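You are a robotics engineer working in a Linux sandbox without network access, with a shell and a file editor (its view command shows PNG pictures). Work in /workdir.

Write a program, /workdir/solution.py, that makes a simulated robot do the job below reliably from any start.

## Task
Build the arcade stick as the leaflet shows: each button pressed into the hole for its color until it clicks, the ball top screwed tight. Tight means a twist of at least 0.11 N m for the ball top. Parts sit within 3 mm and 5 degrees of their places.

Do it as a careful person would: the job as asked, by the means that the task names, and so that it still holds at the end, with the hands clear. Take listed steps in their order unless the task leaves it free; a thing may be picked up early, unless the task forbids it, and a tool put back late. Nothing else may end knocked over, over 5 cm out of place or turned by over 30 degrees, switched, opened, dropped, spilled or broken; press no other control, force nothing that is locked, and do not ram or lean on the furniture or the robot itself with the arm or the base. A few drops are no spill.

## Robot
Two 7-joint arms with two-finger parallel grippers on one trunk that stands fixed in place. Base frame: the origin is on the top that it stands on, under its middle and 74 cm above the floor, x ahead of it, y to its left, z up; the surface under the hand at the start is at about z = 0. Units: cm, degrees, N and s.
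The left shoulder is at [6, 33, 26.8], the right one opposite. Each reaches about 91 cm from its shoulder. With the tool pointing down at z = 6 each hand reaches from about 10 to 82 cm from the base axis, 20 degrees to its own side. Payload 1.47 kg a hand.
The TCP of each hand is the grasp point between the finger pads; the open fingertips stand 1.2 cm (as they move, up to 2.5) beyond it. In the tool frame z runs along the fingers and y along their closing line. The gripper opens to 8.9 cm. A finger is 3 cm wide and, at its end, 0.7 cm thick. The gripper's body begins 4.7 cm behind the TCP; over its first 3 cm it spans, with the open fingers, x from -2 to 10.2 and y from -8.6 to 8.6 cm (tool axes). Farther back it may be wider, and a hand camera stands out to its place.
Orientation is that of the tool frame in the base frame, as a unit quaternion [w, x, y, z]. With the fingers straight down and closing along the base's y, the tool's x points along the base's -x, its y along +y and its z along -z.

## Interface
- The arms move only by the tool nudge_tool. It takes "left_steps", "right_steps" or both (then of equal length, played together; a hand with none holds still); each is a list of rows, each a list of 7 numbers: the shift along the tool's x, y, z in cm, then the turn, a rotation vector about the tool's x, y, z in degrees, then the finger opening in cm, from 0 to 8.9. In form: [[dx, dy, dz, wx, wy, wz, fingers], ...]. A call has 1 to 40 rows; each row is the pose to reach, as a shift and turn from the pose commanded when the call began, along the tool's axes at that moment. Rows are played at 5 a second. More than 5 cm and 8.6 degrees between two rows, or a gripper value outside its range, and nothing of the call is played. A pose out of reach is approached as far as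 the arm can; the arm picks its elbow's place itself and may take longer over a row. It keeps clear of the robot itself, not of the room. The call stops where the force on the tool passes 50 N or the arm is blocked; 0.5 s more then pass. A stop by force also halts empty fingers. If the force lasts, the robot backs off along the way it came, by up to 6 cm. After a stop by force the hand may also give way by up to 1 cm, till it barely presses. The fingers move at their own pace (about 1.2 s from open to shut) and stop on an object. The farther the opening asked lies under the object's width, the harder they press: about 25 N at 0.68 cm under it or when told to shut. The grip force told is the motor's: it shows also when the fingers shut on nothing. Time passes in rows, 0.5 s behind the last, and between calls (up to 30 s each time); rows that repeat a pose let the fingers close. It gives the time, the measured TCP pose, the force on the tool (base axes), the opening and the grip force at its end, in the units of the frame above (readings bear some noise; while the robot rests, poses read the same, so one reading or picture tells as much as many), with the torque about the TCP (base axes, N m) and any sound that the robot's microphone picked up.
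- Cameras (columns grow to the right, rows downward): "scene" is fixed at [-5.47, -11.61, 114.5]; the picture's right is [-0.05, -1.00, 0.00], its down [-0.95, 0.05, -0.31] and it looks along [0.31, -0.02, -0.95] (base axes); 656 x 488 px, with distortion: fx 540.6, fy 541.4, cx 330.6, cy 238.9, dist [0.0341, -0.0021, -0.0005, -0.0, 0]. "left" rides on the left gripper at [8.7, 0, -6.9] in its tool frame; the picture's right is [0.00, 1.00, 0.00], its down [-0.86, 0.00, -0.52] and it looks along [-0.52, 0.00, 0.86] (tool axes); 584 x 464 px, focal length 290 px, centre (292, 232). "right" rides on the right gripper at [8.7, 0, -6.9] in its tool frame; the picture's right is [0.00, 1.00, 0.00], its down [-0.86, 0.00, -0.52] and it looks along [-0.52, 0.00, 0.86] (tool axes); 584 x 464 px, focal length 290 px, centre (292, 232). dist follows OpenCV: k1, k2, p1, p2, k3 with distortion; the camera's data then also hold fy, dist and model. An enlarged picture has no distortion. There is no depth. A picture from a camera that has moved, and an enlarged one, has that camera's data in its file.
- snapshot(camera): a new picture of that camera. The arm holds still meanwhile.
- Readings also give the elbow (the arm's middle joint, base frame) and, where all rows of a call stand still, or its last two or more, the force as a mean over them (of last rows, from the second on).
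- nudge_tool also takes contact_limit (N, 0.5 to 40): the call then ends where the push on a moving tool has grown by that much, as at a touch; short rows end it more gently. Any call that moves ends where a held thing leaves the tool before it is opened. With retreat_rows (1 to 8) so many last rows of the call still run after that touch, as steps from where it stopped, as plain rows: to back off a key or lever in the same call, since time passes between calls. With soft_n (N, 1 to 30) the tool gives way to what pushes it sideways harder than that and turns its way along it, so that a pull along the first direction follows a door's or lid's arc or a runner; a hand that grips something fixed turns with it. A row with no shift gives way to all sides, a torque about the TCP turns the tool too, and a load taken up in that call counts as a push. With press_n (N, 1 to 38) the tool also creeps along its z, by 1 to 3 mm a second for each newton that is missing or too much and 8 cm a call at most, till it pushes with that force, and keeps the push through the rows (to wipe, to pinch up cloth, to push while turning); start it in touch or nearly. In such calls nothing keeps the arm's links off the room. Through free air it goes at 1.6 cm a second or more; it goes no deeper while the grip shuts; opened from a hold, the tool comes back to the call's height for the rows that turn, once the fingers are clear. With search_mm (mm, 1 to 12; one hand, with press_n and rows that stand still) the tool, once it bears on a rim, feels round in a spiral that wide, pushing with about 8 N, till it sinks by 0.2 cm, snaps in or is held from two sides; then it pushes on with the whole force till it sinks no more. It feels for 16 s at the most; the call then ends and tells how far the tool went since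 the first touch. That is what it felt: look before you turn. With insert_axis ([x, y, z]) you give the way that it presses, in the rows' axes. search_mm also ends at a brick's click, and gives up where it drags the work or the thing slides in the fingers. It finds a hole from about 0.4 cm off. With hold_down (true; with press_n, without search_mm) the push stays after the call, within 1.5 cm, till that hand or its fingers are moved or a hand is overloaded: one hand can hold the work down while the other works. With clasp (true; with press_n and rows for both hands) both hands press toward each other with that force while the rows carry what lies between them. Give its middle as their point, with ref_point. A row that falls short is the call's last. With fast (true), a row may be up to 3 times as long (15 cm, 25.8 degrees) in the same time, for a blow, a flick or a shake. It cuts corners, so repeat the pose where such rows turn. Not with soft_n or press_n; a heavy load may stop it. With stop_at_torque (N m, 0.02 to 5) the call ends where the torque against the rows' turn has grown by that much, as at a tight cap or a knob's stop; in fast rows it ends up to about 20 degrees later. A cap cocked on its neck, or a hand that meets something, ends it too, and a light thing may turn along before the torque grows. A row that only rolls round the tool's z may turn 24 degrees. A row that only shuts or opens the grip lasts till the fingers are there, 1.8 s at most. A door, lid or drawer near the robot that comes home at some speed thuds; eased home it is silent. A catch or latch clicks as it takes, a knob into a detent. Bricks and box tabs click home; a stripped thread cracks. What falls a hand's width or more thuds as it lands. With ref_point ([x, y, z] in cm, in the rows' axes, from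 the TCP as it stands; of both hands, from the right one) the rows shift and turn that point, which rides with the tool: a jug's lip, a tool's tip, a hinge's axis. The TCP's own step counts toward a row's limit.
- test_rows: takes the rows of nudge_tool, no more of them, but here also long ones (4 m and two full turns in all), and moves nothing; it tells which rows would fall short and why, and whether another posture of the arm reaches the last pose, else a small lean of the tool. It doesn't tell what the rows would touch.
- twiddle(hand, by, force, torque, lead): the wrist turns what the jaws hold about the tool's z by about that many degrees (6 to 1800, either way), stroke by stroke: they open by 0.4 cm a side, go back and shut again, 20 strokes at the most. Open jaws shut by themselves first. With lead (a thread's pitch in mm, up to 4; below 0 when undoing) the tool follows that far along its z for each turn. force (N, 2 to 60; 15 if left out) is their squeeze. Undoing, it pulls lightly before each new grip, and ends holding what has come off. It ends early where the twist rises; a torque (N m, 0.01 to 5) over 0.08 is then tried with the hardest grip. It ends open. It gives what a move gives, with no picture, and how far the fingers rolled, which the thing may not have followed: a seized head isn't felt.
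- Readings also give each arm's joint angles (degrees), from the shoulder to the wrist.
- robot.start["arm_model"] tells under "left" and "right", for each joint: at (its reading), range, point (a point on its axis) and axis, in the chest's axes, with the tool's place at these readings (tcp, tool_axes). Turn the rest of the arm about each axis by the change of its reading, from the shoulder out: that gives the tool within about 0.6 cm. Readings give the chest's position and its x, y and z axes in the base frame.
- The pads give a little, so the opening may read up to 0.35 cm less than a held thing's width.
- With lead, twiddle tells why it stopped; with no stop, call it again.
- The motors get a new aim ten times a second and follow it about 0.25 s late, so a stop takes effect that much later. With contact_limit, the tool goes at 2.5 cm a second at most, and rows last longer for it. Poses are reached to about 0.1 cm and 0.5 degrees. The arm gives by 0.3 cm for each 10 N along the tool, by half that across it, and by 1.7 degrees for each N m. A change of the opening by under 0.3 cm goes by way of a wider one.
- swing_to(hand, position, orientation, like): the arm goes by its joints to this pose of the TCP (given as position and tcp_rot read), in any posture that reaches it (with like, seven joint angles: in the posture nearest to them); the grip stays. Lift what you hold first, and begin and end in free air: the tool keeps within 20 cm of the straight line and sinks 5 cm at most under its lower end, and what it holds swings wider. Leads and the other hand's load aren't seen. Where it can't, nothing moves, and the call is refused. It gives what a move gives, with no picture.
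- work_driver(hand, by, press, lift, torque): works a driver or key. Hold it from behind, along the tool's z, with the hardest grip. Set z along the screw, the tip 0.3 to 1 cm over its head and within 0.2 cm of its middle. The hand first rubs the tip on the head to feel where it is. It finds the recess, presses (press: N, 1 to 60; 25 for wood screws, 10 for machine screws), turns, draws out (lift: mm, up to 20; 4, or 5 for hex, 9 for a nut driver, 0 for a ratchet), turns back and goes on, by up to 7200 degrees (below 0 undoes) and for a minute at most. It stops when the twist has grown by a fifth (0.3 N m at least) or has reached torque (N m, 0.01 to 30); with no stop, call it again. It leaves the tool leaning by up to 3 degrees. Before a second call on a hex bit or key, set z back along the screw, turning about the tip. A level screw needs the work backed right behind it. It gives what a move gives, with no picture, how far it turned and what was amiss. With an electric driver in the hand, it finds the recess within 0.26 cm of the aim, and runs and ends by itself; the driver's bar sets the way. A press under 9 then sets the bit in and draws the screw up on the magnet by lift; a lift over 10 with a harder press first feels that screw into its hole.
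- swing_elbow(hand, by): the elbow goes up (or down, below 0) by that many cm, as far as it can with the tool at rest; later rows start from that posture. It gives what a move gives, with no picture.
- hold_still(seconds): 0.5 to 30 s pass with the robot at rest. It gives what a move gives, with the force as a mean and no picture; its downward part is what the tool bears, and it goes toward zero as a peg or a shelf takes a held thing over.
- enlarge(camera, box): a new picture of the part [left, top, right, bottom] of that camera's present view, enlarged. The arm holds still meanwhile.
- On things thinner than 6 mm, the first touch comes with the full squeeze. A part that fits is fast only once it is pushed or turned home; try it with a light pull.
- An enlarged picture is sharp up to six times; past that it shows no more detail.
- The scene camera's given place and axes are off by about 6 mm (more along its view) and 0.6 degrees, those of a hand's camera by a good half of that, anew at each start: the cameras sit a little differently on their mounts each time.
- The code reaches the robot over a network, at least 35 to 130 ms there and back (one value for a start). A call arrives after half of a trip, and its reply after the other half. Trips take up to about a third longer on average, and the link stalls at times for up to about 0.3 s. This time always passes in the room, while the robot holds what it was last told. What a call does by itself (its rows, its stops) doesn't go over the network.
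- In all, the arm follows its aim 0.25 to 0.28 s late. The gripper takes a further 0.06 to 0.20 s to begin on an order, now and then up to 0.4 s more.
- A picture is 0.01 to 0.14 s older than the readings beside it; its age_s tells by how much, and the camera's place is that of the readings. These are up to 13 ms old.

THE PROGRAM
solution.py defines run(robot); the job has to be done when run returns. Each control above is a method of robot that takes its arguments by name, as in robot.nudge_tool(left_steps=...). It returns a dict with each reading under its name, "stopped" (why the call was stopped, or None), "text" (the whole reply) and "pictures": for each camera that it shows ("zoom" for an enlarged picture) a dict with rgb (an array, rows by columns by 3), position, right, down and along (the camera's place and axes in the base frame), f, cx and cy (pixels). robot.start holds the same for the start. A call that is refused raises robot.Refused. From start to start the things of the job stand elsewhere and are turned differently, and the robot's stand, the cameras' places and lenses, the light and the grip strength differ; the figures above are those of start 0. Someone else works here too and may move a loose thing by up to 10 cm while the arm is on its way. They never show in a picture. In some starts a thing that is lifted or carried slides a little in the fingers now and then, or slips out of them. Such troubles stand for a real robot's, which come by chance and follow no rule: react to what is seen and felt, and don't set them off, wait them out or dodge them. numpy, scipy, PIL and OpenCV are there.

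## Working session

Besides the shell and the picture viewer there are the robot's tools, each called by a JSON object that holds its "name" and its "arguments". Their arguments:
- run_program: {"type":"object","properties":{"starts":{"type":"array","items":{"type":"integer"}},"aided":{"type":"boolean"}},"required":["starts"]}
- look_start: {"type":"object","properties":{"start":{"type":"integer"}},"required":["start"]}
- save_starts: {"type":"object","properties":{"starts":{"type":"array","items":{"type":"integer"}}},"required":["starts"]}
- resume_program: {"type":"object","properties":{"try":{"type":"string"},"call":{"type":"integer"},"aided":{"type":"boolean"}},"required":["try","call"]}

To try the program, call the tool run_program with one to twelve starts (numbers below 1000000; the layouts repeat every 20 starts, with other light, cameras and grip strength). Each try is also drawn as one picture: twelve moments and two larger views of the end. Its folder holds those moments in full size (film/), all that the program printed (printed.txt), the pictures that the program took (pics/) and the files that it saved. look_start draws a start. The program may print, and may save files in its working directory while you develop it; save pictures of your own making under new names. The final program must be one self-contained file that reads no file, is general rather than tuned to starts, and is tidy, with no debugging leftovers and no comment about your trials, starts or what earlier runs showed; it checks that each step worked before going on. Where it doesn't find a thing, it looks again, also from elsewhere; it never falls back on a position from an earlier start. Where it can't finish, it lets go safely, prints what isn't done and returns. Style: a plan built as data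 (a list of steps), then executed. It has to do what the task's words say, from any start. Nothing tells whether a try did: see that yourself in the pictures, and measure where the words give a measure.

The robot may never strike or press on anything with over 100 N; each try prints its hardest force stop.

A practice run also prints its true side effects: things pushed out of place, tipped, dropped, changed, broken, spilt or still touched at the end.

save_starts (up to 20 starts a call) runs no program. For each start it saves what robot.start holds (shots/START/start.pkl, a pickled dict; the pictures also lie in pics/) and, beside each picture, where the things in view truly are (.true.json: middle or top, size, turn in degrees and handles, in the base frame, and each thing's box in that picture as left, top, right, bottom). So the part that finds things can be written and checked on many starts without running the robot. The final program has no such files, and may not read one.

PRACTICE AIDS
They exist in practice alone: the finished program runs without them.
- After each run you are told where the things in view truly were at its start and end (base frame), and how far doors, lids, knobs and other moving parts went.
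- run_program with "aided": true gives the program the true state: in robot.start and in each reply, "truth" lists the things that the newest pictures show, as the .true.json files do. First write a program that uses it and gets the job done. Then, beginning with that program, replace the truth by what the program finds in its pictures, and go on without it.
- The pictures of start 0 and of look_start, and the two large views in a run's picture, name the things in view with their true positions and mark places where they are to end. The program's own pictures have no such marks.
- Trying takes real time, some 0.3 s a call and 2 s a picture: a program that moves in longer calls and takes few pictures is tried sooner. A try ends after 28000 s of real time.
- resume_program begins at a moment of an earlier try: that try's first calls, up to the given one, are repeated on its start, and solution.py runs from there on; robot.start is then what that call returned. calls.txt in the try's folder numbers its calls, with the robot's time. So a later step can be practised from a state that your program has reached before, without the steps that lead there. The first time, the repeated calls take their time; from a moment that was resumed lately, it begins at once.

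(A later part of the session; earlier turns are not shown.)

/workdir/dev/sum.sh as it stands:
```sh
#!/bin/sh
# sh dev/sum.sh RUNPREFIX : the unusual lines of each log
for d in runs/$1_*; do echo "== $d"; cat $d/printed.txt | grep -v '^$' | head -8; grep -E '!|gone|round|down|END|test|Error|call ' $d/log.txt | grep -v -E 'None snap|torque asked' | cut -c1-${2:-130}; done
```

{"name": "run_program", "arguments": {"starts": [62,63,65,69,71,72,73,75,78,79,67,74], "aided": true}}

```text
start 62: the program ran to its end; ended at 1252 s after 778 calls; force stops 0; side effects: none; picture: runs/016_start62/film.png
truly, at the start (base frame, cm): arcade stick case middle [31.5, 0.0, 4.7], turned -90.0 degrees; dust washer middle [31.5, 21.5, 1.9], turned -90.0 degrees; shaft cover middle [44.6, 1.2, 1.3], turned -166.0 degrees; ball top middle [43.5, 23.9, 1.7], turned -13.0 degrees; big teal button middle [49.9, -27.6, 1.4], turned 1.0 degrees; big orange button middle [15.6, 4.8, 1.4], turned 45.0 degrees; big yellow button middle [38.0, -21.5, 2.3], turned -90.0 degrees; big purple button middle [11.7, -14.0, 1.4], turned 45.0 degrees; big yellow button middle [29.1, -43.0, 1.4], turned -36.0 degrees; big purple button middle [36.6, -43.4, 1.4], turned -83.0 degrees; big teal button middle [15.2, -39.3, 1.4], turned 164.0 degrees; big orange button middle [44.8, -45.6, 1.4], turned -36.0 degrees; small white button middle [18.2, 32.6, 1.3], turned 90.0 degrees; small green button middle [31.8, 42.7, 1.4], turned 58.0 degrees; small white button middle [50.0, 25.6, 1.4], turned 17.0 degrees; big button board middle [31.5, -28.0, 0.5], turned -90.0 degrees
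truly, at the end (base frame, cm): arcade stick case middle [31.5, 0.0, 4.7], turned -90.0 degrees; dust washer middle [30.3, 8.5, 5.7], turned 166.0 degrees; shaft cover middle [30.3, 8.5, 7.1], turned -90.0 degrees; ball top middle [30.3, 8.5, 10.0], turned -107.0 degrees; big teal button middle [31.9, 0.6, 5.0], turned -4.0 degrees; big orange button middle [33.2, -3.3, 5.0], turned -12.0 degrees; big yellow button middle [27.7, 0.6, 5.0], turned -162.0 degrees; big purple button middle [29.0, -3.3, 5.0], turned 3.0 degrees; big yellow button middle [33.2, -7.2, 5.0], turned 100.0 degrees; big purple button middle [32.6, -11.1, 5.0], turned -8.0 degrees; big teal button middle [29.0, -7.2, 5.0], turned -136.0 degrees; big orange button middle [28.4, -11.1, 5.0], turned 12.0 degrees; small white button middle [38.2, 0.6, 5.0], turned 103.0 degrees; small red button middle [38.2, -3.3, 5.0], turned -139.0 degrees; small green button middle [38.2, -7.2, 5.0], turned -3.0 degrees; small white button middle [38.2, -11.1, 5.0], turned 8.0 degrees

start 63: the program ran to its end; ended at 166 s after 81 calls; force stops 0; side effects: none; picture: runs/016_start63/film.png
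truly, at the start (base frame, cm): arcade stick case middle [31.5, 0.0, 4.7], turned -90.0 degrees; dust washer middle [31.5, 21.5, 1.9], turned -90.0 degrees; shaft cover middle [16.7, 15.0, 1.3], turned -135.0 degrees; ball top middle [43.7, 29.2, 1.7], turned -1.0 degrees; big teal button middle [23.9, -37.6, 2.3], turned -138.0 degrees; big orange button middle [15.4, 3.1, 1.4], turned -93.0 degrees; big yellow button middle [52.0, -24.1, 1.4], turned -124.0 degrees; big purple button middle [37.1, -46.9, 1.4], turned 60.0 degrees; big yellow button middle [24.6, -43.6, 1.4], turned -17.0 degrees; big purple button middle [49.2, -30.2, 1.4], turned -98.0 degrees; big teal button middle [37.7, -36.7, 2.3], turned -154.0 degrees; big orange button middle [31.5, -34.5, 2.3], turned -90.0 degrees; small white button middle [29.8, 43.0, 1.4], turned 86.0 degrees; small red button middle [16.3, 28.6, 1.4], turned 61.0 degrees; small green button middle [20.8, 43.8, 1.4], turned -75.0 degrees; small white button middle [19.0, 15.3, 1.3], turned 125.0 degrees
truly, at the end (base frame, cm): arcade stick case middle [31.5, 0.0, 4.7], turned -90.0 degrees; dust washer middle [31.5, 21.5, 1.9], turned -90.0 degrees; shaft cover middle [16.7, 15.0, 1.3], turned -135.0 degrees; ball top middle [43.7, 29.2, 1.7], turned -1.0 degrees; big teal button middle [23.9, -37.6, 2.3], turned -138.0 degrees; big orange button middle [15.4, 3.1, 1.4], turned -93.0 degrees; big yellow button middle [52.0, -24.1, 1.4], turned -124.0 degrees; big purple button middle [37.1, -46.9, 1.4], turned 60.0 degrees; big yellow button middle [24.6, -43.6, 1.4], turned -17.0 degrees; big purple button middle [49.2, -30.2, 1.4], turned -98.0 degrees; big teal button middle [37.7, -36.7, 2.3], turned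 -154.0 degrees; big orange button middle [31.5, -34.5, 2.3], turned -90.0 degrees; small white button middle [29.8, 43.0, 1.4], turned 86.0 degrees; small red button middle [16.3, 28.6, 1.4], turned 61.0 degrees; small green button middle [20.8, 43.8, 1.4], turned -75.0 degrees; small white button middle [19.0, 15.3, 1.3], turned 125.0 degrees
Nothing is done: the case or the leaflet is not to be seen

start 65: the program ran to its end; ended at 1078 s after 684 calls; force stops 0; side effects: none; picture: runs/016_start65/film.png
truly, at the start (base frame, cm): arcade stick case middle [31.5, 0.0, 4.7], turned -90.0 degrees; dust washer middle [31.5, 21.5, 1.9], turned -90.0 degrees; shaft cover middle [42.3, 29.9, 1.3], turned 142.0 degrees; ball top middle [18.9, 20.7, 1.7], turned -171.0 degrees; big teal button middle [26.5, -41.1, 1.6], turned 6.0 degrees; big orange button middle [16.3, -6.1, 1.4], turned 106.0 degrees; big yellow button middle [44.0, -41.0, 1.4], turned -17.0 degrees; big purple button middle [36.2, -46.7, 1.4], turned -90.0 degrees; big yellow button middle [10.8, -24.6, 1.4], turned 3.0 degrees; big purple button middle [51.9, -27.3, 1.4], turned 75.0 degrees; big teal button middle [45.0, -30.7, 1.4], turned -156.0 degrees; big orange button middle [35.5, -36.8, 2.3], turned -113.0 degrees; small white button middle [35.4, 43.4, 1.4], turned -84.0 degrees; small red button middle [11.9, 10.5, 1.4], turned 30.0 degrees; small green button middle [13.9, 27.6, 1.4], turned -112.0 degrees; small white button middle [47.4, 28.2, 1.4], turned 22.0 degrees
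truly, at the end (base frame, cm): arcade stick case middle [31.5, 0.0, 4.7], turned -90.0 degrees; dust washer middle [30.3, 8.5, 5.7], turned 166.0 degrees; shaft cover middle [30.2, 8.5, 7.1], turned 128.0 degrees; ball top middle [30.3, 8.5, 10.0], turned 41.0 degrees; big teal button middle [29.0, -7.2, 5.0], turned -93.0 degrees; big orange button middle [28.4, -11.1, 5.0], turned 137.0 degrees; big yellow button middle [33.2, -7.2, 5.0], turned 11.0 degrees; big purple button middle [32.6, -11.1, 5.0], turned -19.0 degrees; big yellow button middle [27.7, 0.6, 5.0], turned -73.0 degrees; big purple button middle [29.0, -3.3, 5.0], turned 90.0 degrees; big teal button middle [31.9, 0.6, 5.0], turned -168.0 degrees; big orange button middle [33.2, -3.3, 5.0], turned 11.0 degrees; small white button middle [38.2, -11.1, 5.0], turned -64.0 degrees; small red button middle [38.2, -3.3, 5.0], turned 95.0 degrees; small green button middle [38.2, -7.2, 5.0], turned -3.0 degrees; small white button middle [38.2, 0.6, 5.0], turned 132.0 degrees

start 69: the program ran to its end; ended at 934 s after 588 calls; force stops 0; side effects: none; picture: runs/016_start69/film.png
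truly, at the start (base frame, cm): arcade stick case middle [31.5, -20.0, 4.7], turned -90.0 degrees; dust washer middle [31.5, 1.5, 1.9], turned -90.0 degrees; shaft cover middle [15.1, 5.9, 1.3], turned -178.0 degrees; ball top middle [22.3, 23.9, 1.7], turned 47.0 degrees; big teal button middle [16.8, -53.5, 1.4], turned -55.0 degrees; big orange button middle [16.8, -41.9, 1.4], turned 10.0 degrees; big yellow button middle [24.1, -53.2, 2.3], turned -56.0 degrees; big purple button middle [39.8, -66.0, 1.4], turned 90.0 degrees; big yellow button middle [38.0, -49.2, 2.3], turned -49.0 degrees; big purple button middle [49.1, -48.1, 1.4], turned 173.0 degrees; big teal button middle [31.7, -62.1, 1.4], turned -18.0 degrees; big orange button middle [23.4, -65.9, 1.4], turned 59.0 degrees; small white button middle [32.9, 23.1, 1.4], turned 12.0 degrees; small red button middle [46.6, 9.1, 1.4], turned -140.0 degrees; small green button middle [10.1, -5.4, 1.4], turned 17.0 degrees; small white button middle [43.5, -1.9, 1.4], turned -108.0 degrees
truly, at the end (base frame, cm): arcade stick case middle [31.5, -20.0, 4.7], turned -90.0 degrees; dust washer middle [30.3, -11.6, 5.7], turned 137.0 degrees; shaft cover middle [30.3, -11.5, 7.1], turned 72.0 degrees; ball top middle [30.3, -11.5, 10.0], turned 164.0 degrees; big teal button middle [31.9, -19.4, 5.0], turned -57.0 degrees; big orange button middle [28.4, -31.1, 5.0], turned 118.0 degrees; big yellow button middle [33.2, -27.2, 5.0], turned 49.0 degrees; big purple button middle [29.0, -23.3, 5.0], turned 93.0 degrees; big yellow button middle [27.7, -19.4, 5.0], turned -94.0 degrees; big purple button middle [32.6, -31.1, 5.0], turned -170.0 degrees; big teal button middle [29.0, -27.2, 5.0], turned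 86.0 degrees; big orange button middle [33.2, -23.3, 5.0], turned -148.0 degrees; small white button middle [38.2, -31.1, 5.0], turned 176.0 degrees; small red button middle [38.2, -23.3, 5.0], turned 116.0 degrees; small green button middle [38.2, -27.2, 5.0], turned -59.0 degrees; small white button middle [38.2, -19.4, 5.0], turned 28.0 degrees

start 71: the program ran to its end; ended at 1186 s after 794 calls; force stops 0; side effects: none; picture: runs/016_start71/film.png
truly, at the start (base frame, cm): arcade stick case middle [31.5, -10.0, 4.7], turned -90.0 degrees; dust washer middle [31.5, 13.1, 1.9], turned -90.0 degrees; shaft cover middle [23.3, 34.6, 1.3], turned -61.0 degrees; ball top middle [43.1, 10.3, 1.7], turned -157.0 degrees; big teal button middle [46.7, -50.6, 1.4], turned 141.0 degrees; big orange button middle [17.7, -40.9, 1.4], turned -175.0 degrees; big yellow button middle [47.4, -41.5, 1.4], turned -25.0 degrees; big yellow button middle [13.2, -25.8, 1.4], turned -101.0 degrees; big purple button middle [37.4, -35.7, 2.3], turned -129.0 degrees; big teal button middle [43.7, -35.4, 1.4], turned -147.0 degrees; big orange button middle [25.2, -52.0, 1.4], turned 119.0 degrees; small white button middle [15.1, -0.3, 1.4], turned -33.0 degrees; small red button middle [15.8, 5.5, 1.4], turned 159.0 degrees; small green button middle [11.7, 25.9, 1.4], turned 135.0 degrees; small white button middle [15.8, 11.1, 1.4], turned 178.0 degrees; big button board middle [31.5, -38.0, 0.5], turned -90.0 degrees
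truly, at the end (base frame, cm): arcade stick case middle [31.5, -10.0, 4.7], turned -90.0 degrees; dust washer middle [30.3, -1.5, 5.7], turned 87.0 degrees; shaft cover middle [30.3, -1.5, 7.1], turned -167.0 degrees; ball top middle [30.3, -1.5, 10.0], turned 138.0 degrees; big teal button middle [31.9, -9.4, 5.0], turned -102.0 degrees; big orange button middle [28.4, -21.1, 5.0], turned -116.0 degrees; big yellow button middle [33.2, -17.2, 5.0], turned 5.0 degrees; big purple button middle [32.6, -21.1, 5.0], turned 173.0 degrees; big yellow button middle [27.7, -9.4, 5.0], turned -102.0 degrees; big purple button middle [29.0, -13.3, 5.0], turned -131.0 degrees; big teal button middle [29.0, -17.2, 5.0], turned 16.0 degrees; big orange button middle [33.2, -13.3, 5.0], turned -101.0 degrees; small white button middle [38.2, -21.1, 5.0], turned 61.0 degrees; small red button middle [38.2, -13.3, 5.0], turned 72.0 degrees; small green button middle [38.2, -17.2, 5.0], turned -55.0 degrees; small white button middle [38.2, -9.4, 5.0], turned -28.0 degrees

start 72: the program ran to its end; ended at 1320 s after 832 calls; force stops 0; side effects: none; picture: runs/016_start72/film.png
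truly, at the start (base frame, cm): arcade stick case middle [31.5, 0.0, 4.7], turned -90.0 degrees; dust washer middle [31.5, 21.5, 1.9], turned -90.0 degrees; shaft cover middle [19.9, 21.3, 0.7], turned -87.0 degrees; ball top middle [16.9, 33.1, 1.7], turned 47.0 degrees; big teal button middle [33.1, -46.3, 1.4], turned -109.0 degrees; big orange button middle [40.3, -43.3, 1.4], turned -141.0 degrees; big yellow button middle [15.6, -4.8, 1.4], turned -82.0 degrees; big purple button middle [39.0, -23.5, 2.3], turned 117.0 degrees; big purple button middle [51.8, -27.2, 1.4], turned -164.0 degrees; big teal button middle [37.7, -32.0, 2.3], turned -20.0 degrees; big orange button middle [47.1, -39.5, 1.4], turned -40.0 degrees; small white button middle [15.7, 6.4, 1.4], turned -70.0 degrees; small red button middle [46.5, 32.1, 1.4], turned -39.0 degrees; small green button middle [14.5, 22.3, 1.4], turned -8.0 degrees; small white button middle [23.3, 45.2, 1.4], turned 148.0 degrees; leaflet middle [59.5, 5.6, 13.3], turned -87.0 degrees
truly, at the end (base frame, cm): arcade stick case middle [31.5, 0.0, 4.7], turned -90.0 degrees; dust washer middle [30.3, 8.5, 5.7], turned 165.0 degrees; shaft cover middle [30.3, 8.5, 7.1], turned 96.0 degrees; ball top middle [30.3, 8.5, 10.0], turned 133.0 degrees; big teal button middle [29.0, -7.2, 5.0], turned -5.0 degrees; big orange button middle [28.4, -11.1, 5.0], turned -124.0 degrees; big yellow button middle [27.7, 0.6, 5.0], turned -81.0 degrees; big purple button middle [32.6, -11.1, 5.0], turned 146.0 degrees; big yellow button middle [33.2, -7.2, 5.0], turned -18.0 degrees; big purple button middle [29.0, -3.3, 5.0], turned -167.0 degrees; big teal button middle [31.9, 0.6, 5.0], turned -138.0 degrees; big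 orange button middle [33.2, -3.3, 5.0], turned 97.0 degrees; small white button middle [38.2, -11.1, 5.0], turned -11.0 degrees; small red button middle [38.2, -3.3, 5.0], turned -65.0 degrees; small green button middle [38.2, -7.2, 5.0], turned 160.0 degrees; small white button middle [38.2, 0.6, 5.0], turned -107.0 degrees

start 73: the program ran to its end; ended at 1208 s after 792 calls; force stops 0; side effects: none; picture: runs/016_start73/film.png
truly, at the start (base frame, cm): arcade stick case middle [31.5, -10.0, 4.7], turned -90.0 degrees; dust washer middle [31.5, 11.5, 1.9], turned -90.0 degrees; shaft cover middle [17.7, 19.3, 1.3], turned 101.0 degrees; ball top middle [19.0, 25.5, 1.7], turned 24.0 degrees; big teal button middle [12.3, -50.1, 1.4], turned 56.0 degrees; big orange button middle [16.7, -17.0, 1.4], turned 115.0 degrees; big yellow button middle [52.3, -37.1, 1.4], turned -8.0 degrees; big purple button middle [45.2, -37.5, 1.4], turned 23.0 degrees; big yellow button middle [14.1, -40.4, 1.4], turned -97.0 degrees; big purple button middle [28.6, -57.1, 1.4], turned -43.0 degrees; big teal button middle [24.4, -50.1, 1.6], turned -3.0 degrees; big orange button middle [34.9, -43.2, 2.3], turned 4.0 degrees; small white button middle [55.0, 19.1, 1.4], turned 19.0 degrees; small red button middle [17.5, -1.8, 1.4], turned -14.0 degrees; small green button middle [16.2, -11.6, 1.4], turned -164.0 degrees; small white button middle [34.0, 34.4, 1.4], turned 104.0 degrees
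truly, at the end (base frame, cm): arcade stick case middle [31.5, -10.0, 4.7], turned -90.0 degrees; dust washer middle [30.3, -1.5, 5.7], turned -87.0 degrees; shaft cover middle [30.3, -1.5, 7.1], turned 46.0 degrees; ball top middle [30.3, -1.5, 10.0], turned -62.0 degrees; big teal button middle [31.9, -9.4, 5.0], turned 55.0 degrees; big orange button middle [28.4, -21.1, 5.0], turned 98.0 degrees; big yellow button middle [27.7, -9.4, 5.0], turned -128.0 degrees; big purple button middle [32.6, -21.1, 5.0], turned 80.0 degrees; big yellow button middle [33.2, -17.2, 5.0], turned -4.0 degrees; big purple button middle [29.0, -13.3, 5.0], turned -73.0 degrees; big teal button middle [29.0, -17.2, 5.0], turned 52.0 degrees; big orange button middle [33.2, -13.3, 5.0], turned 65.0 degrees; small white button middle [38.2, -9.4, 5.0], turned 175.0 degrees; small red button middle [38.2, -13.3, 5.0], turned -131.0 degrees; small green button middle [38.2, -17.2, 5.0], turned -176.0 degrees; small white button middle [38.2, -21.1, 5.0], turned -47.0 degrees

start 75: the program ran to its end; ended at 979 s after 629 calls; force stops 0; side effects: none; picture: runs/016_start75/film.png
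truly, at the start (base frame, cm): arcade stick case middle [31.5, -20.0, 4.7], turned -90.0 degrees; dust washer middle [31.5, 1.5, 1.9], turned -90.0 degrees; ball top middle [15.8, -10.1, 1.7], turned 141.0 degrees; big teal button middle [9.8, -52.4, 1.4], turned 144.0 degrees; big orange button middle [37.1, -60.2, 1.6], turned -180.0 degrees; big yellow button middle [37.2, -49.1, 2.3], turned -167.0 degrees; big purple button middle [11.1, -43.2, 1.4], turned 79.0 degrees; big yellow button middle [18.8, -65.7, 1.4], turned 104.0 degrees; big purple button middle [54.0, -46.0, 1.4], turned 130.0 degrees; big teal button middle [46.4, -51.8, 1.4], turned 20.0 degrees; big orange button middle [27.4, -57.8, 2.3], turned 29.0 degrees; small white button middle [17.3, 8.2, 1.4], turned 123.0 degrees; small red button middle [9.8, -5.9, 1.4], turned -53.0 degrees; small green button middle [17.2, -1.2, 1.4], turned 59.0 degrees; small white button middle [46.8, 6.5, 1.4], turned 108.0 degrees; leaflet middle [57.0, -20.0, 13.3], turned -90.0 degrees
truly, at the end (base frame, cm): arcade stick case middle [31.5, -20.0, 4.7], turned -90.0 degrees; dust washer middle [30.3, -11.5, 5.7], turned 138.0 degrees; shaft cover middle [30.3, -11.5, 7.1], turned 12.0 degrees; ball top middle [30.3, -11.5, 10.0], turned 47.0 degrees; big teal button middle [29.0, -27.2, 5.0], turned -78.0 degrees; big orange button middle [33.2, -23.3, 5.0], turned -142.0 degrees; big yellow button middle [33.2, -27.2, 5.0], turned -139.0 degrees; big purple button middle [29.0, -23.3, 5.0], turned 34.0 degrees; big yellow button middle [27.7, -19.4, 5.0], turned 87.0 degrees; big purple button middle [32.6, -31.1, 5.0], turned -18.0 degrees; big teal button middle [31.9, -19.4, 5.0], turned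 78.0 degrees; big orange button middle [28.4, -31.1, 5.0], turned 44.0 degrees; small white button middle [38.2, -31.1, 5.0], turned -117.0 degrees; small red button middle [38.2, -23.3, 5.0], turned -154.0 degrees; small green button middle [38.2, -27.2, 5.0], turned 147.0 degrees; small white button middle [38.2, -19.4, 5.0], turned -117.0 degrees

start 78: the program ran to its end; ended at 1155 s after 802 calls; force stops 0; side effects: none; picture: runs/016_start78/film.png
truly, at the start (base frame, cm): arcade stick case middle [31.5, 20.0, 4.7], turned -90.0 degrees; dust washer middle [31.5, 41.5, 1.9], turned -90.0 degrees; shaft cover middle [41.4, 36.2, 1.3], turned -16.0 degrees; ball top middle [44.0, 50.2, 1.7], turned 103.0 degrees; big teal button middle [40.1, -2.2, 2.3], turned 17.0 degrees; big orange button middle [9.6, 3.4, 1.4], turned -99.0 degrees; big yellow button middle [54.5, -7.0, 1.4], turned -19.0 degrees; big purple button middle [16.8, -7.4, 1.4], turned 78.0 degrees; big yellow button middle [32.5, -16.2, 2.3], turned -112.0 degrees; big purple button middle [45.9, -9.1, 1.4], turned -143.0 degrees; big teal button middle [39.8, -17.4, 2.3], turned 167.0 degrees; big orange button middle [13.2, -15.3, 1.4], turned 143.0 degrees; small white button middle [15.7, 16.3, 1.4], turned 121.0 degrees; small red button middle [15.9, 36.3, 1.4], turned -90.0 degrees; small green button middle [44.7, 44.7, 1.3], turned 59.0 degrees; small white button middle [36.7, 62.2, 1.4], turned 2.0 degrees
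truly, at the end (base frame, cm): arcade stick case middle [31.5, 20.0, 4.7], turned -90.0 degrees; dust washer middle [30.3, 28.5, 5.7], turned 147.0 degrees; shaft cover middle [30.3, 28.5, 7.1], turned 18.0 degrees; ball top middle [30.3, 28.5, 10.0], turned 11.0 degrees; big teal button middle [31.9, 20.6, 5.0], turned -13.0 degrees; big orange button middle [28.4, 8.9, 5.0], turned -102.0 degrees; big yellow button middle [33.2, 12.8, 5.0], turned 115.0 degrees; big purple button middle [29.0, 16.7, 5.0], turned 77.0 degrees; big yellow button middle [27.7, 20.6, 5.0], turned -172.0 degrees; big purple button middle [32.6, 8.9, 5.0], turned -110.0 degrees; big teal button middle [29.0, 12.8, 5.0], turned -133.0 degrees; big orange button middle [33.2, 16.7, 5.0], turned -125.0 degrees; small white button middle [38.2, 20.6, 5.0], turned 2.0 degrees; small red button middle [38.2, 16.7, 5.0], turned 162.0 degrees; small green button middle [38.2, 12.8, 5.0], turned 100.0 degrees; small white button middle [38.2, 8.9, 5.0], turned -42.0 degrees

start 79: the program ran to its end; ended at 1096 s after 722 calls; force stops 0; side effects: none; picture: runs/016_start79/film.png
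truly, at the start (base frame, cm): arcade stick case middle [31.5, 0.0, 4.7], turned -90.0 degrees; dust washer middle [31.5, 21.5, 1.9], turned -90.0 degrees; ball top middle [43.9, 17.2, 1.7], turned 133.0 degrees; big teal button middle [43.0, -30.6, 1.4], turned -68.0 degrees; big orange button middle [26.4, -44.0, 1.4], turned 123.0 degrees; big yellow button middle [17.3, -26.2, 1.4], turned 172.0 degrees; big purple button middle [50.9, -29.9, 1.4], turned 150.0 degrees; big yellow button middle [17.1, -12.1, 1.4], turned 73.0 degrees; big purple button middle [36.8, -23.5, 2.3], turned -46.0 degrees; big teal button middle [35.2, -33.4, 2.3], turned -112.0 degrees; big orange button middle [41.4, -42.7, 1.4], turned -75.0 degrees; small white button middle [16.9, 24.9, 1.3], turned -85.0 degrees; small green button middle [45.8, 24.1, 1.4], turned 88.0 degrees; small white button middle [29.6, 44.6, 1.4], turned 14.0 degrees; blue dish towel middle [57.8, 39.0, 2.0], its own corners [[60.6, 54.4, 0.1], [65.3, 42.2, 0.1], [63.6, 24.4, 0.4], [53.3, 38.2, 5.1]], 24% lying open; stick parts board middle [31.5, 28.0, 1.2], turned -90.0 degrees
truly, at the end (base frame, cm): arcade stick case middle [31.5, 0.0, 4.7], turned -90.0 degrees; dust washer middle [30.3, 8.5, 5.7], turned 166.0 degrees; shaft cover middle [30.3, 8.5, 7.1], turned 95.0 degrees; ball top middle [30.3, 8.5, 10.0], turned 116.0 degrees; big teal button middle [31.9, 0.6, 5.0], turned -64.0 degrees; big orange button middle [33.2, -3.3, 5.0], turned -86.0 degrees; big yellow button middle [27.7, 0.6, 5.0], turned 64.0 degrees; big purple button middle [29.0, -3.3, 5.0], turned -131.0 degrees; big yellow button middle [33.2, -7.2, 5.0], turned 71.0 degrees; big purple button middle [32.6, -11.1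, 5.0], turned -19.0 degrees; big teal button middle [29.0, -7.2, 5.0], turned -55.0 degrees; big orange button middle [28.4, -11.1, 5.0], turned -57.0 degrees; small white button middle [38.2, 0.6, 5.0], turned 87.0 degrees; small red button middle [38.2, -3.3, 5.0], turned 13.0 degrees; small green button middle [38.2, -7.2, 5.0], turned 58.0 degrees; small white button middle [38.2, -11.1, 5.0], turned 14.0 degrees

start 67: the program ran to its end; ended at 1875 s after 1080 calls; force stops 0; side effects: none; picture: runs/016_start67/film.png
truly, at the start (base frame, cm): arcade stick case middle [31.5, -20.0, 4.7], turned -90.0 degrees; dust washer middle [31.5, 1.5, 1.9], turned -90.0 degrees; shaft cover middle [45.0, -1.6, 1.3], turned 79.0 degrees; ball top middle [18.4, 4.9, 1.7], turned -142.0 degrees; big teal button middle [16.4, -30.2, 1.4], turned 146.0 degrees; big orange button middle [12.2, -49.2, 1.4], turned 68.0 degrees; big yellow button middle [35.8, -57.2, 2.3], turned -14.0 degrees; big purple button middle [43.4, -44.6, 1.4], turned -103.0 degrees; big yellow button middle [16.4, -17.4, 1.4], turned -119.0 degrees; big purple button middle [45.4, -55.7, 1.4], turned 76.0 degrees; big teal button middle [34.4, -64.5, 1.4], turned 130.0 degrees; big orange button middle [18.6, -62.9, 1.4], turned -161.0 degrees; small white button middle [44.4, 6.9, 1.4], turned 34.0 degrees; small red button middle [44.8, -6.4, 1.4], turned -170.0 degrees; small green button middle [11.4, 10.4, 1.4], turned -102.0 degrees; small white button middle [16.1, 20.2, 1.4], turned 50.0 degrees
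truly, at the end (base frame, cm): arcade stick case middle [31.5, -20.0, 4.7], turned -90.0 degrees; dust washer middle [30.3, -11.5, 5.7], turned 42.0 degrees; shaft cover middle [30.3, -11.5, 7.1], turned 160.0 degrees; ball top middle [30.3, -11.5, 10.0], turned 139.0 degrees; big teal button middle [16.4, -30.2, 1.4], turned 146.0 degrees; big orange button middle [33.2, -23.3, 5.0], turned -82.0 degrees; big yellow button middle [27.7, -19.4, 5.0], turned -93.0 degrees; big purple button middle [29.0, -23.3, 5.0], turned -118.0 degrees; big yellow button middle [33.2, -27.2, 5.0], turned -43.0 degrees; big purple button middle [32.6, -31.1, 5.0], turned 150.0 degrees; big teal button middle [31.9, -19.4, 5.0], turned -49.0 degrees; big orange button middle [28.4, -31.1, 5.0], turned -41.0 degrees; small white button middle [38.2, -19.4, 5.0], turned 177.0 degrees; small red button middle [38.2, -23.3, 5.0], turned 162.0 degrees; small green button middle [38.2, -27.2, 5.0], turned -4.0 degrees; small white button middle [38.2, -31.1, 5.0], turned 4.0 degrees
Not done: teal big button in hole 11: it is not to be found

start 74: the program ran to its end; ended at 992 s after 630 calls; force stops 0; side effects: none; picture: runs/016_start74/film.png
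truly, at the start (base frame, cm): arcade stick case middle [31.5, 0.0, 4.7], turned -90.0 degrees; dust washer middle [31.5, 21.5, 1.9], turned -90.0 degrees; shaft cover middle [45.9, 12.9, 1.3], turned -126.0 degrees; ball top middle [45.0, 30.7, 1.7], turned -10.0 degrees; big teal button middle [25.3, -34.8, 2.3], turned 22.0 degrees; big orange button middle [15.5, -4.2, 1.4], turned -87.0 degrees; big yellow button middle [43.3, -40.2, 1.4], turned 125.0 degrees; big purple button middle [33.3, -46.0, 1.4], turned 130.0 degrees; big yellow button middle [9.5, -24.8, 1.4], turned 175.0 degrees; big purple button middle [37.3, -32.6, 2.3], turned -174.0 degrees; big teal button middle [14.7, -39.4, 1.4], turned 77.0 degrees; big orange button middle [40.8, -22.5, 2.3], turned -4.0 degrees; small white button middle [35.6, 42.2, 1.4], turned -66.0 degrees; small red button middle [26.2, 47.0, 1.4], turned -144.0 degrees; small green button middle [17.7, 23.9, 1.4], turned -175.0 degrees; small white button middle [15.6, 8.7, 1.4], turned 57.0 degrees
truly, at the end (base frame, cm): arcade stick case middle [31.5, 0.0, 4.7], turned -90.0 degrees; dust washer middle [30.4, 8.5, 5.7], turned 166.0 degrees; shaft cover middle [30.3, 8.5, 7.1], turned -61.0 degrees; ball top middle [30.3, 8.5, 10.0], turned -103.0 degrees; big teal button middle [31.9, 0.6, 5.0], turned 144.0 degrees; big orange button middle [28.4, -11.1, 5.0], turned 76.0 degrees; big yellow button middle [33.2, -7.2, 5.0], turned 123.0 degrees; big purple button middle [29.0, -3.3, 5.0], turned 162.0 degrees; big yellow button middle [27.7, 0.6, 5.0], turned 86.0 degrees; big purple button middle [32.6, -11.1, 5.0], turned -132.0 degrees; big teal button middle [29.0, -7.2, 5.0], turned 146.0 degrees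; big orange button middle [33.2, -3.3, 5.0], turned 39.0 degrees; small white button middle [38.2, 0.6, 5.0], turned 9.0 degrees; small red button middle [38.2, -3.3, 5.0], turned 139.0 degrees; small green button middle [38.2, -7.2, 5.0], turned -10.0 degrees; small white button middle [38.2, -11.1, 5.0], turned 14.0 degrees
```

```bash
cd /workdir && sh dev/sum.sh 016 125 | grep -v -E 'start67' | awk '/== runs/{c=0} {c++; if(c<24) print}'
```

```text
== runs/016_start62
129/76   down [ 30.  -24.    0.9] 70 lean -41 [ 0.01 -0.02  0.  ] [ 0.4 -0.3  0.3] left [ 67.   33.9   4.5 110.4 -86.3  27.5 
183/116   down [44.4 38.4  0. ] 0 lean 60 [-0.    0.04  0.06] [ 0.  -0.6  0.8] right [ 72.9  71.7  -2.8  53.2 -76.5  45.7 111
317/212     call swing_to stopped (left hand): the held thing left the tool; the commanded pose is now the measured one None 
317/212   ! it slipped out of the fingers 
390/246   round [31.51  0.03 -0.  ] 0.99 0.89 [('green', array([47.65, 22.85,  1.4 ]), 3.0), ('white', array([38.06, 10.17,  
429/271   down [ 32.4 -28.8   0.9] 0 lean 50 [ 0.09 -0.15 -0.06] [-0.6 -0.1  0.9] left [ 70.6  43.2   1.6 117.9  17.5 -31.9  
836/572   down [ 32.4 -21.6   0.9] 0 lean -30 [ 0.07  0.03 -0.02] [0.6 0.6 0.6] right [  5.8  -5.9   0.4 160.6  47.9  41.   4
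1252/778 END real 2342 cpu 130 
== runs/016_start63
Nothing is done: the case or the leaflet is not to be seen
166/81 END real 326 cpu 30 
== runs/016_start65
185/121     test left hand would fall short: row 3 (row 3: the arm would meet the robot's body; short by 0.4 cm and 0.0 degre
195/126     test right hand would fall short: row 1, 2, 3, 4 (row 1: the arm would meet the robot's body; short by 0.7 cm and
218/143   down [ 32.4 -21.6   0.9] 0 lean -31 [-0.07  0.04 -0.04] [1.2 0.5 0.2] right [ 11.1   6.5  -1.9 144.2  23.2  56.9  2
523/370   down [ 32.4 -21.6   0.9] 0 lean -20 [-0.03 -0.03 -0.01] [ 0.7 -0.6 -0.3] left [56.4 43.8  1.5 84.7 20.9 59.5 60.6] 
654/480   down [ 54.  -28.8   0. ] 0 lean 58 [-0.01 -0.03 -0.11] [-0.5  0.1 -0.4] right [ -6.8  42.3   1.5 152.3 -18.1 -71.2 
1078/684 END real 2226 cpu 117 
Not done: teal big button in hole 11: it is not to be found
347/235     test right hand would fall short: row 3, 4 (row 3: the arm would meet the robot's body; short by 1.0 cm and 0.0 d
353/237   ! no pose for it is in reach 
371/251   ! it slipped out of the fingers 
437/284   round [ 31.42 -20.04   0.  ] 0.81 0.87 [('white', array([25.78, 65.8 ,  1.4 ]), 1.0), ('orange', array([ 17.41, -16
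468/305   down [ 51.6 -40.8   0. ] 70 lean 71 [-0.01 -0.01  0.16] [ 0.3 -0.6  0.1] right [ -33.9   60.5    1.9   76.5   39.5 
512/351   down [ 51.6 -48.    0. ] 6 lean 54 [0.01 0.   0.03] [-0.3 -0.1 -0.1] right [ -5.4  38.6  -1.  153.3  20.8 -64.7   6
873/617     test right hand would fall short: row 3, 4 (row 3: the arm would meet the robot's body; short by 1.0 cm and 0.0 d
888/628   ! no pose for it is in reach 
907/643   ! no pose for it is in reach 
985/657   ! no pose for it is in reach 
1018/677   ! no pose for it is in reach 
1072/691   ! no pose for it is in reach 
1197/747   round [ 31.42 -20.02   0.  ] 0.91 0.9 [('white', array([18.09, 78.49,  1.4 ]), 1.0), ('white', array([-6.44, 33.97
1282/790   round [ 31.4  -20.03   0.  ] 0.91 0.88 [('teal', array([ 31.76, -17.46,   7.  ]), 1.0), ('purple', array([ 30.36, 
1432/885   round [ 31.43 -20.03   0.  ] 0.89 0.89 [('white', array([22.34, 51.96,  1.4 ]), 1.0), ('white', array([ 9.75, 41.6
== runs/016_start69
559/423   down [ 32.4 -43.2   0.9] 0 lean -20 [-0.01 -0.07  0.01] [-0.3  1.  -0.2] right [-12.5  -1.9   0.6 153.  -19.2  45.5
934/588 END real 1889 cpu 93 
== runs/016_start71
144/97   ! it has moved 
237/170   down [30.  21.6  0.9] 0 lean -31 [-0.05  0.05 -0.  ] [-0.1  0.4  0.7] right [ 58.5  31.8   1.6 110.5  53.2  32.7  7
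480/360   down [ 30.  -40.8   0.9] 0 lean -31 [-0.02 -0.    0.01] [ 0.1 -0.3  0.7] right [-33.5   0.1  -0.5 152.7  24.8  53.9
582/432   down [ 30.  -40.8   0.9] 0 lean -31 [ 0.01 -0.02  0.01] [-0.3  0.   1. ] left [ 67.9  57.9   0.8  69.4  33.9  31.9 
698/530   down [ 32.4 -33.6   0.9] 0 lean 0 [ 0.06 -0.03 -0.01] [ 0.3 -0.6  0.2] right [ -2.6 -16.5   1.1 170.5   0.4  25.5 1
772/586   down [ 32.4 -33.6   0.9] 0 lean -20 [ 0.05 -0.04 -0.01] [ 0.4 -0.7  0.7] right [ -7.6  -2.1   0.8 152.9  10.3  48.5
890/680   ! it has shifted in the fingers 
894/685   ! it has turned in the fingers 
902/692   down [30.  21.6  0.9] 0 lean -21 [-0.09  0.04  0.03] [0.  0.4 0.7] left [ 12.  -10.7   0.9 164.6  35.3  37.   42.5]
1186/794 END real 2271 cpu 153 
== runs/016_start72
213/132   down [ 30.  -21.6   0.9] 0 lean -20 [ 0.01  0.02 -0.08] [ 0.8 -0.6  0.9] left [58.  41.5  1.7 89.  22.2 57.2 61. ] 
713/520   ! it has moved 
721/524   gone red [ 40.78 -41.44   1.4 ] 
728/528   gone red [19.97 21.24  0.7 ] 
758/550   down [ 32.4 -21.6   0.9] 45 lean 15 [ 0.02 -0.03 -0.16] [-0.7 -1.5  1.4] left [ 62.4  30.5   1.9 113.9  -6.3  20.1 
766/557   ! no pose for it is in reach 
810/580   down [ 32.4 -21.6   0.9] 45 lean 15 [-0.03  0.04 -0.28] [ 0.4 -0.1 -0.8] right [ 16.6 -19.6   6.9 178.5 -25.    8.1
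842/604   down [ 32.4 -21.6   0.9] 45 lean 15 [-0.01 -0.01 -0.13] [-0.2  0.3  0.2] right [ 13.6 -18.4   9.1 178.3 -27.    6.2
875/628   down [ 32.4 -21.6   0.9] 45 lean 15 [ 0.03  0.06 -0.24] [ 0.1 -0.4  0.4] right [ 16.7 -20.1   6.9 178.5 -25.2   8.4
907/652   down [ 32.4 -21.6   0.9] 45 lean 15 [ 0.02  0.04 -0.24] [-0.4 -0.1  0.6] right [ 16.2 -19.5   7.4 178.3 -25.4   8.4
945/680   down [ 46.8 -19.2   0. ] 12 lean 48 [ 0.03  0.01 -0.28] [ 0.2  0.6 -0.5] right [ 22.9  31.1   0.4 165.7   6.9 -64.6
1062/761   down [ 32.4 -21.6   0.9] 0 lean -30 [ 0.04 -0.01  0.06] [-0.3  0.1  1.1] left [ 68.5  33.3   0.8 109.3 -55.   30.2
1320/832 END real 2505 cpu 146 
== runs/016_start73
135/91   ! it has moved 
139/95   gone red [17.43 -1.83  1.41] 
395/289   down [ 32.4 -31.2   0.9] 0 lean -30 [ 0.03  0.05 -0.05] [0.5 0.8 0.9] right [-14.4  -3.9  -0.2 157.7  35.3  47.9  3
613/465   down [ 54.  -38.4   0. ] 0 lean 57 [ 0.02  0.03 -0.  ] [ 0.7 -0.5  1.1] right [-13.8  41.8   0.2 152.5 -12.4 -70.8 
863/657   down [ 46.8 -36.    0. ] 12 lean 78 [ 0.02 -0.01  1.26] [0.6 0.3 1.7] left [  72.3   70.7   -0.5   60.7 -102.7   57
865/658   down [ 46.8 -36.    0. ] 12 lean 78 [ 0.03 -0.06  1.21] [-0.4  0.3  1.9] left [  72.2   70.6   -0.5   60.7 -102.6  
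866/659   ! something is in the way of putting it down 
872/666   down [ 46.8 -43.2   0. ] 12 lean 78 [ 0.02 -0.05  1.39] [-0.2 -0.3  0.6] left [  69.3   81.2   -0.9   41.4 -110.   
874/667   down [ 46.8 -43.2   0. ] 12 lean 78 [ 0.01 -0.05  1.31] [-0.3 -0.2  2.7] left [  69.1   81.3   -0.6   41.2 -109.6  
875/668   ! something is in the way of putting it down 
890/677   down [46.8 19.2  0. ] 12 lean 78 [ 0.05 -0.04  0.42] [-0.4  0.3  0.2] left [ -14.6   45.1    1.8  110.7   58.8   89
892/678   down [46.8 19.2  0. ] 12 lean 78 [ 0.03 -0.05  0.37] [-0.4 -0.6  3. ] left [ -14.6   44.9    1.8  110.9   58.8   88
952/720   down [ 46.8 -36.    0. ] 6 lean 44 [ 0.03 -0.02  0.1 ] [0.2 0.1 1.2] left [59.1 61.5  0.9 77.5  3.4 -2.7 -4.4] 
1208/792 END real 2373 cpu 128 
== runs/016_start74
434/316     test left hand would fall short: row 3, 4 (row 3: the arm would meet the robot's body; short by 1.0 cm and 0.0 de
455/334   down [ 32.4 -21.6   0.9] 0 lean -20 [ 0.    0.02 -0.02] [0.3 1.  0.7] left [55.6 44.4  1.4 83.5 20.9 60.8 60.2] 
578/422   down [ 32.4 -21.6   0.9] 0 lean -30 [ 0.03  0.07 -0.05] [0.2 0.6 1.3] right [  5.5  -5.1   0.4 160.5  49.9  41.   3
992/630 END real 1937 cpu 108 
== runs/016_start75
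337/242   down [46.8  9.6  0. ] 0 lean 58 [ 0.02 -0.02 -0.08] [0.1 0.9 0.3] right [ 66.9  56.   -1.5  77.5 -52.2  80.8 136.8]
538/397   down [ 32.4 -43.2   0.9] 0 lean -30 [ 0.06 -0.08 -0.  ] [ 0.2 -0.8  0.7] right [-35.8   7.5   4.2 142.4  15.5  58. 
979/629 END real 2003 cpu 99 
== runs/016_start78
175/102     test left hand would fall short: row 2, 3, 4 (row 2: the arm would meet the robot's body; short by 1.2 cm and 0.0
198/120   down [30.  -2.4  0.9] 0 lean -30 [ 0.1  -0.03  0.02] [-0.2 -0.1  1.6] left [ 48.9  29.8   1.9 107.4   9.6  71.6  15
285/184   down [30.  -2.4  0.9] 0 lean 70 [-0.05 -0.   -0.02] [-0.7  0.6  0.6] left [ 82.8  46.    0.2 102.1 -48.   91.4 155.
625/466   ! it does not go in 
738/550   down [25.2 -2.4  0.9] 0 lean -20 [ 0.02  0.01 -0.03] [-0.4 -0.8  0.2] right [ 49.4  12.1   1.9 134.9  14.5  50.2  2
865/654   ! it has shifted in the fingers 
876/678   ! it does not go in 
879/683   ! it has shifted in the fingers 
881/688   ! it has shifted in the fingers 
886/699   ! it has shifted in the fingers 
890/707   ! it has shifted in the fingers 
894/715   ! it has shifted in the fingers 
1155/802 END real 2500 cpu 132 
== runs/016_start79
138/98   down [30.  31.2  0.9] 6 lean 55 [-0.02  0.06 -0.05] [0.7 0.2 1.3] right [  48.9   66.9    4.9   56.9   52.2   76.1 -
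230/160   down [ 46.8 -16.8   0. ] 0 lean -20 [-0.05  0.   -0.05] [-0.6  0.3  0.5] right [ 16.8  24.1  -0.1 117.8  12.5  55.5
554/417   down [ 32.4 -21.6   0.9] 0 lean -20 [-0.08 -0.01 -0.04] [0.1 0.5 0.3] right [ 16.8   0.4  -0.6 150.   14.1  47.7  2
809/615   down [ 32.4 -21.6   0.9] 0 lean -20 [ 0.04 -0.03 -0.06] [-0.3  1.   1.1] left [56.4 44.2  1.3 84.6 21.2 59.4 60.3] 
1096/722 END real 2214 cpu 119 
```

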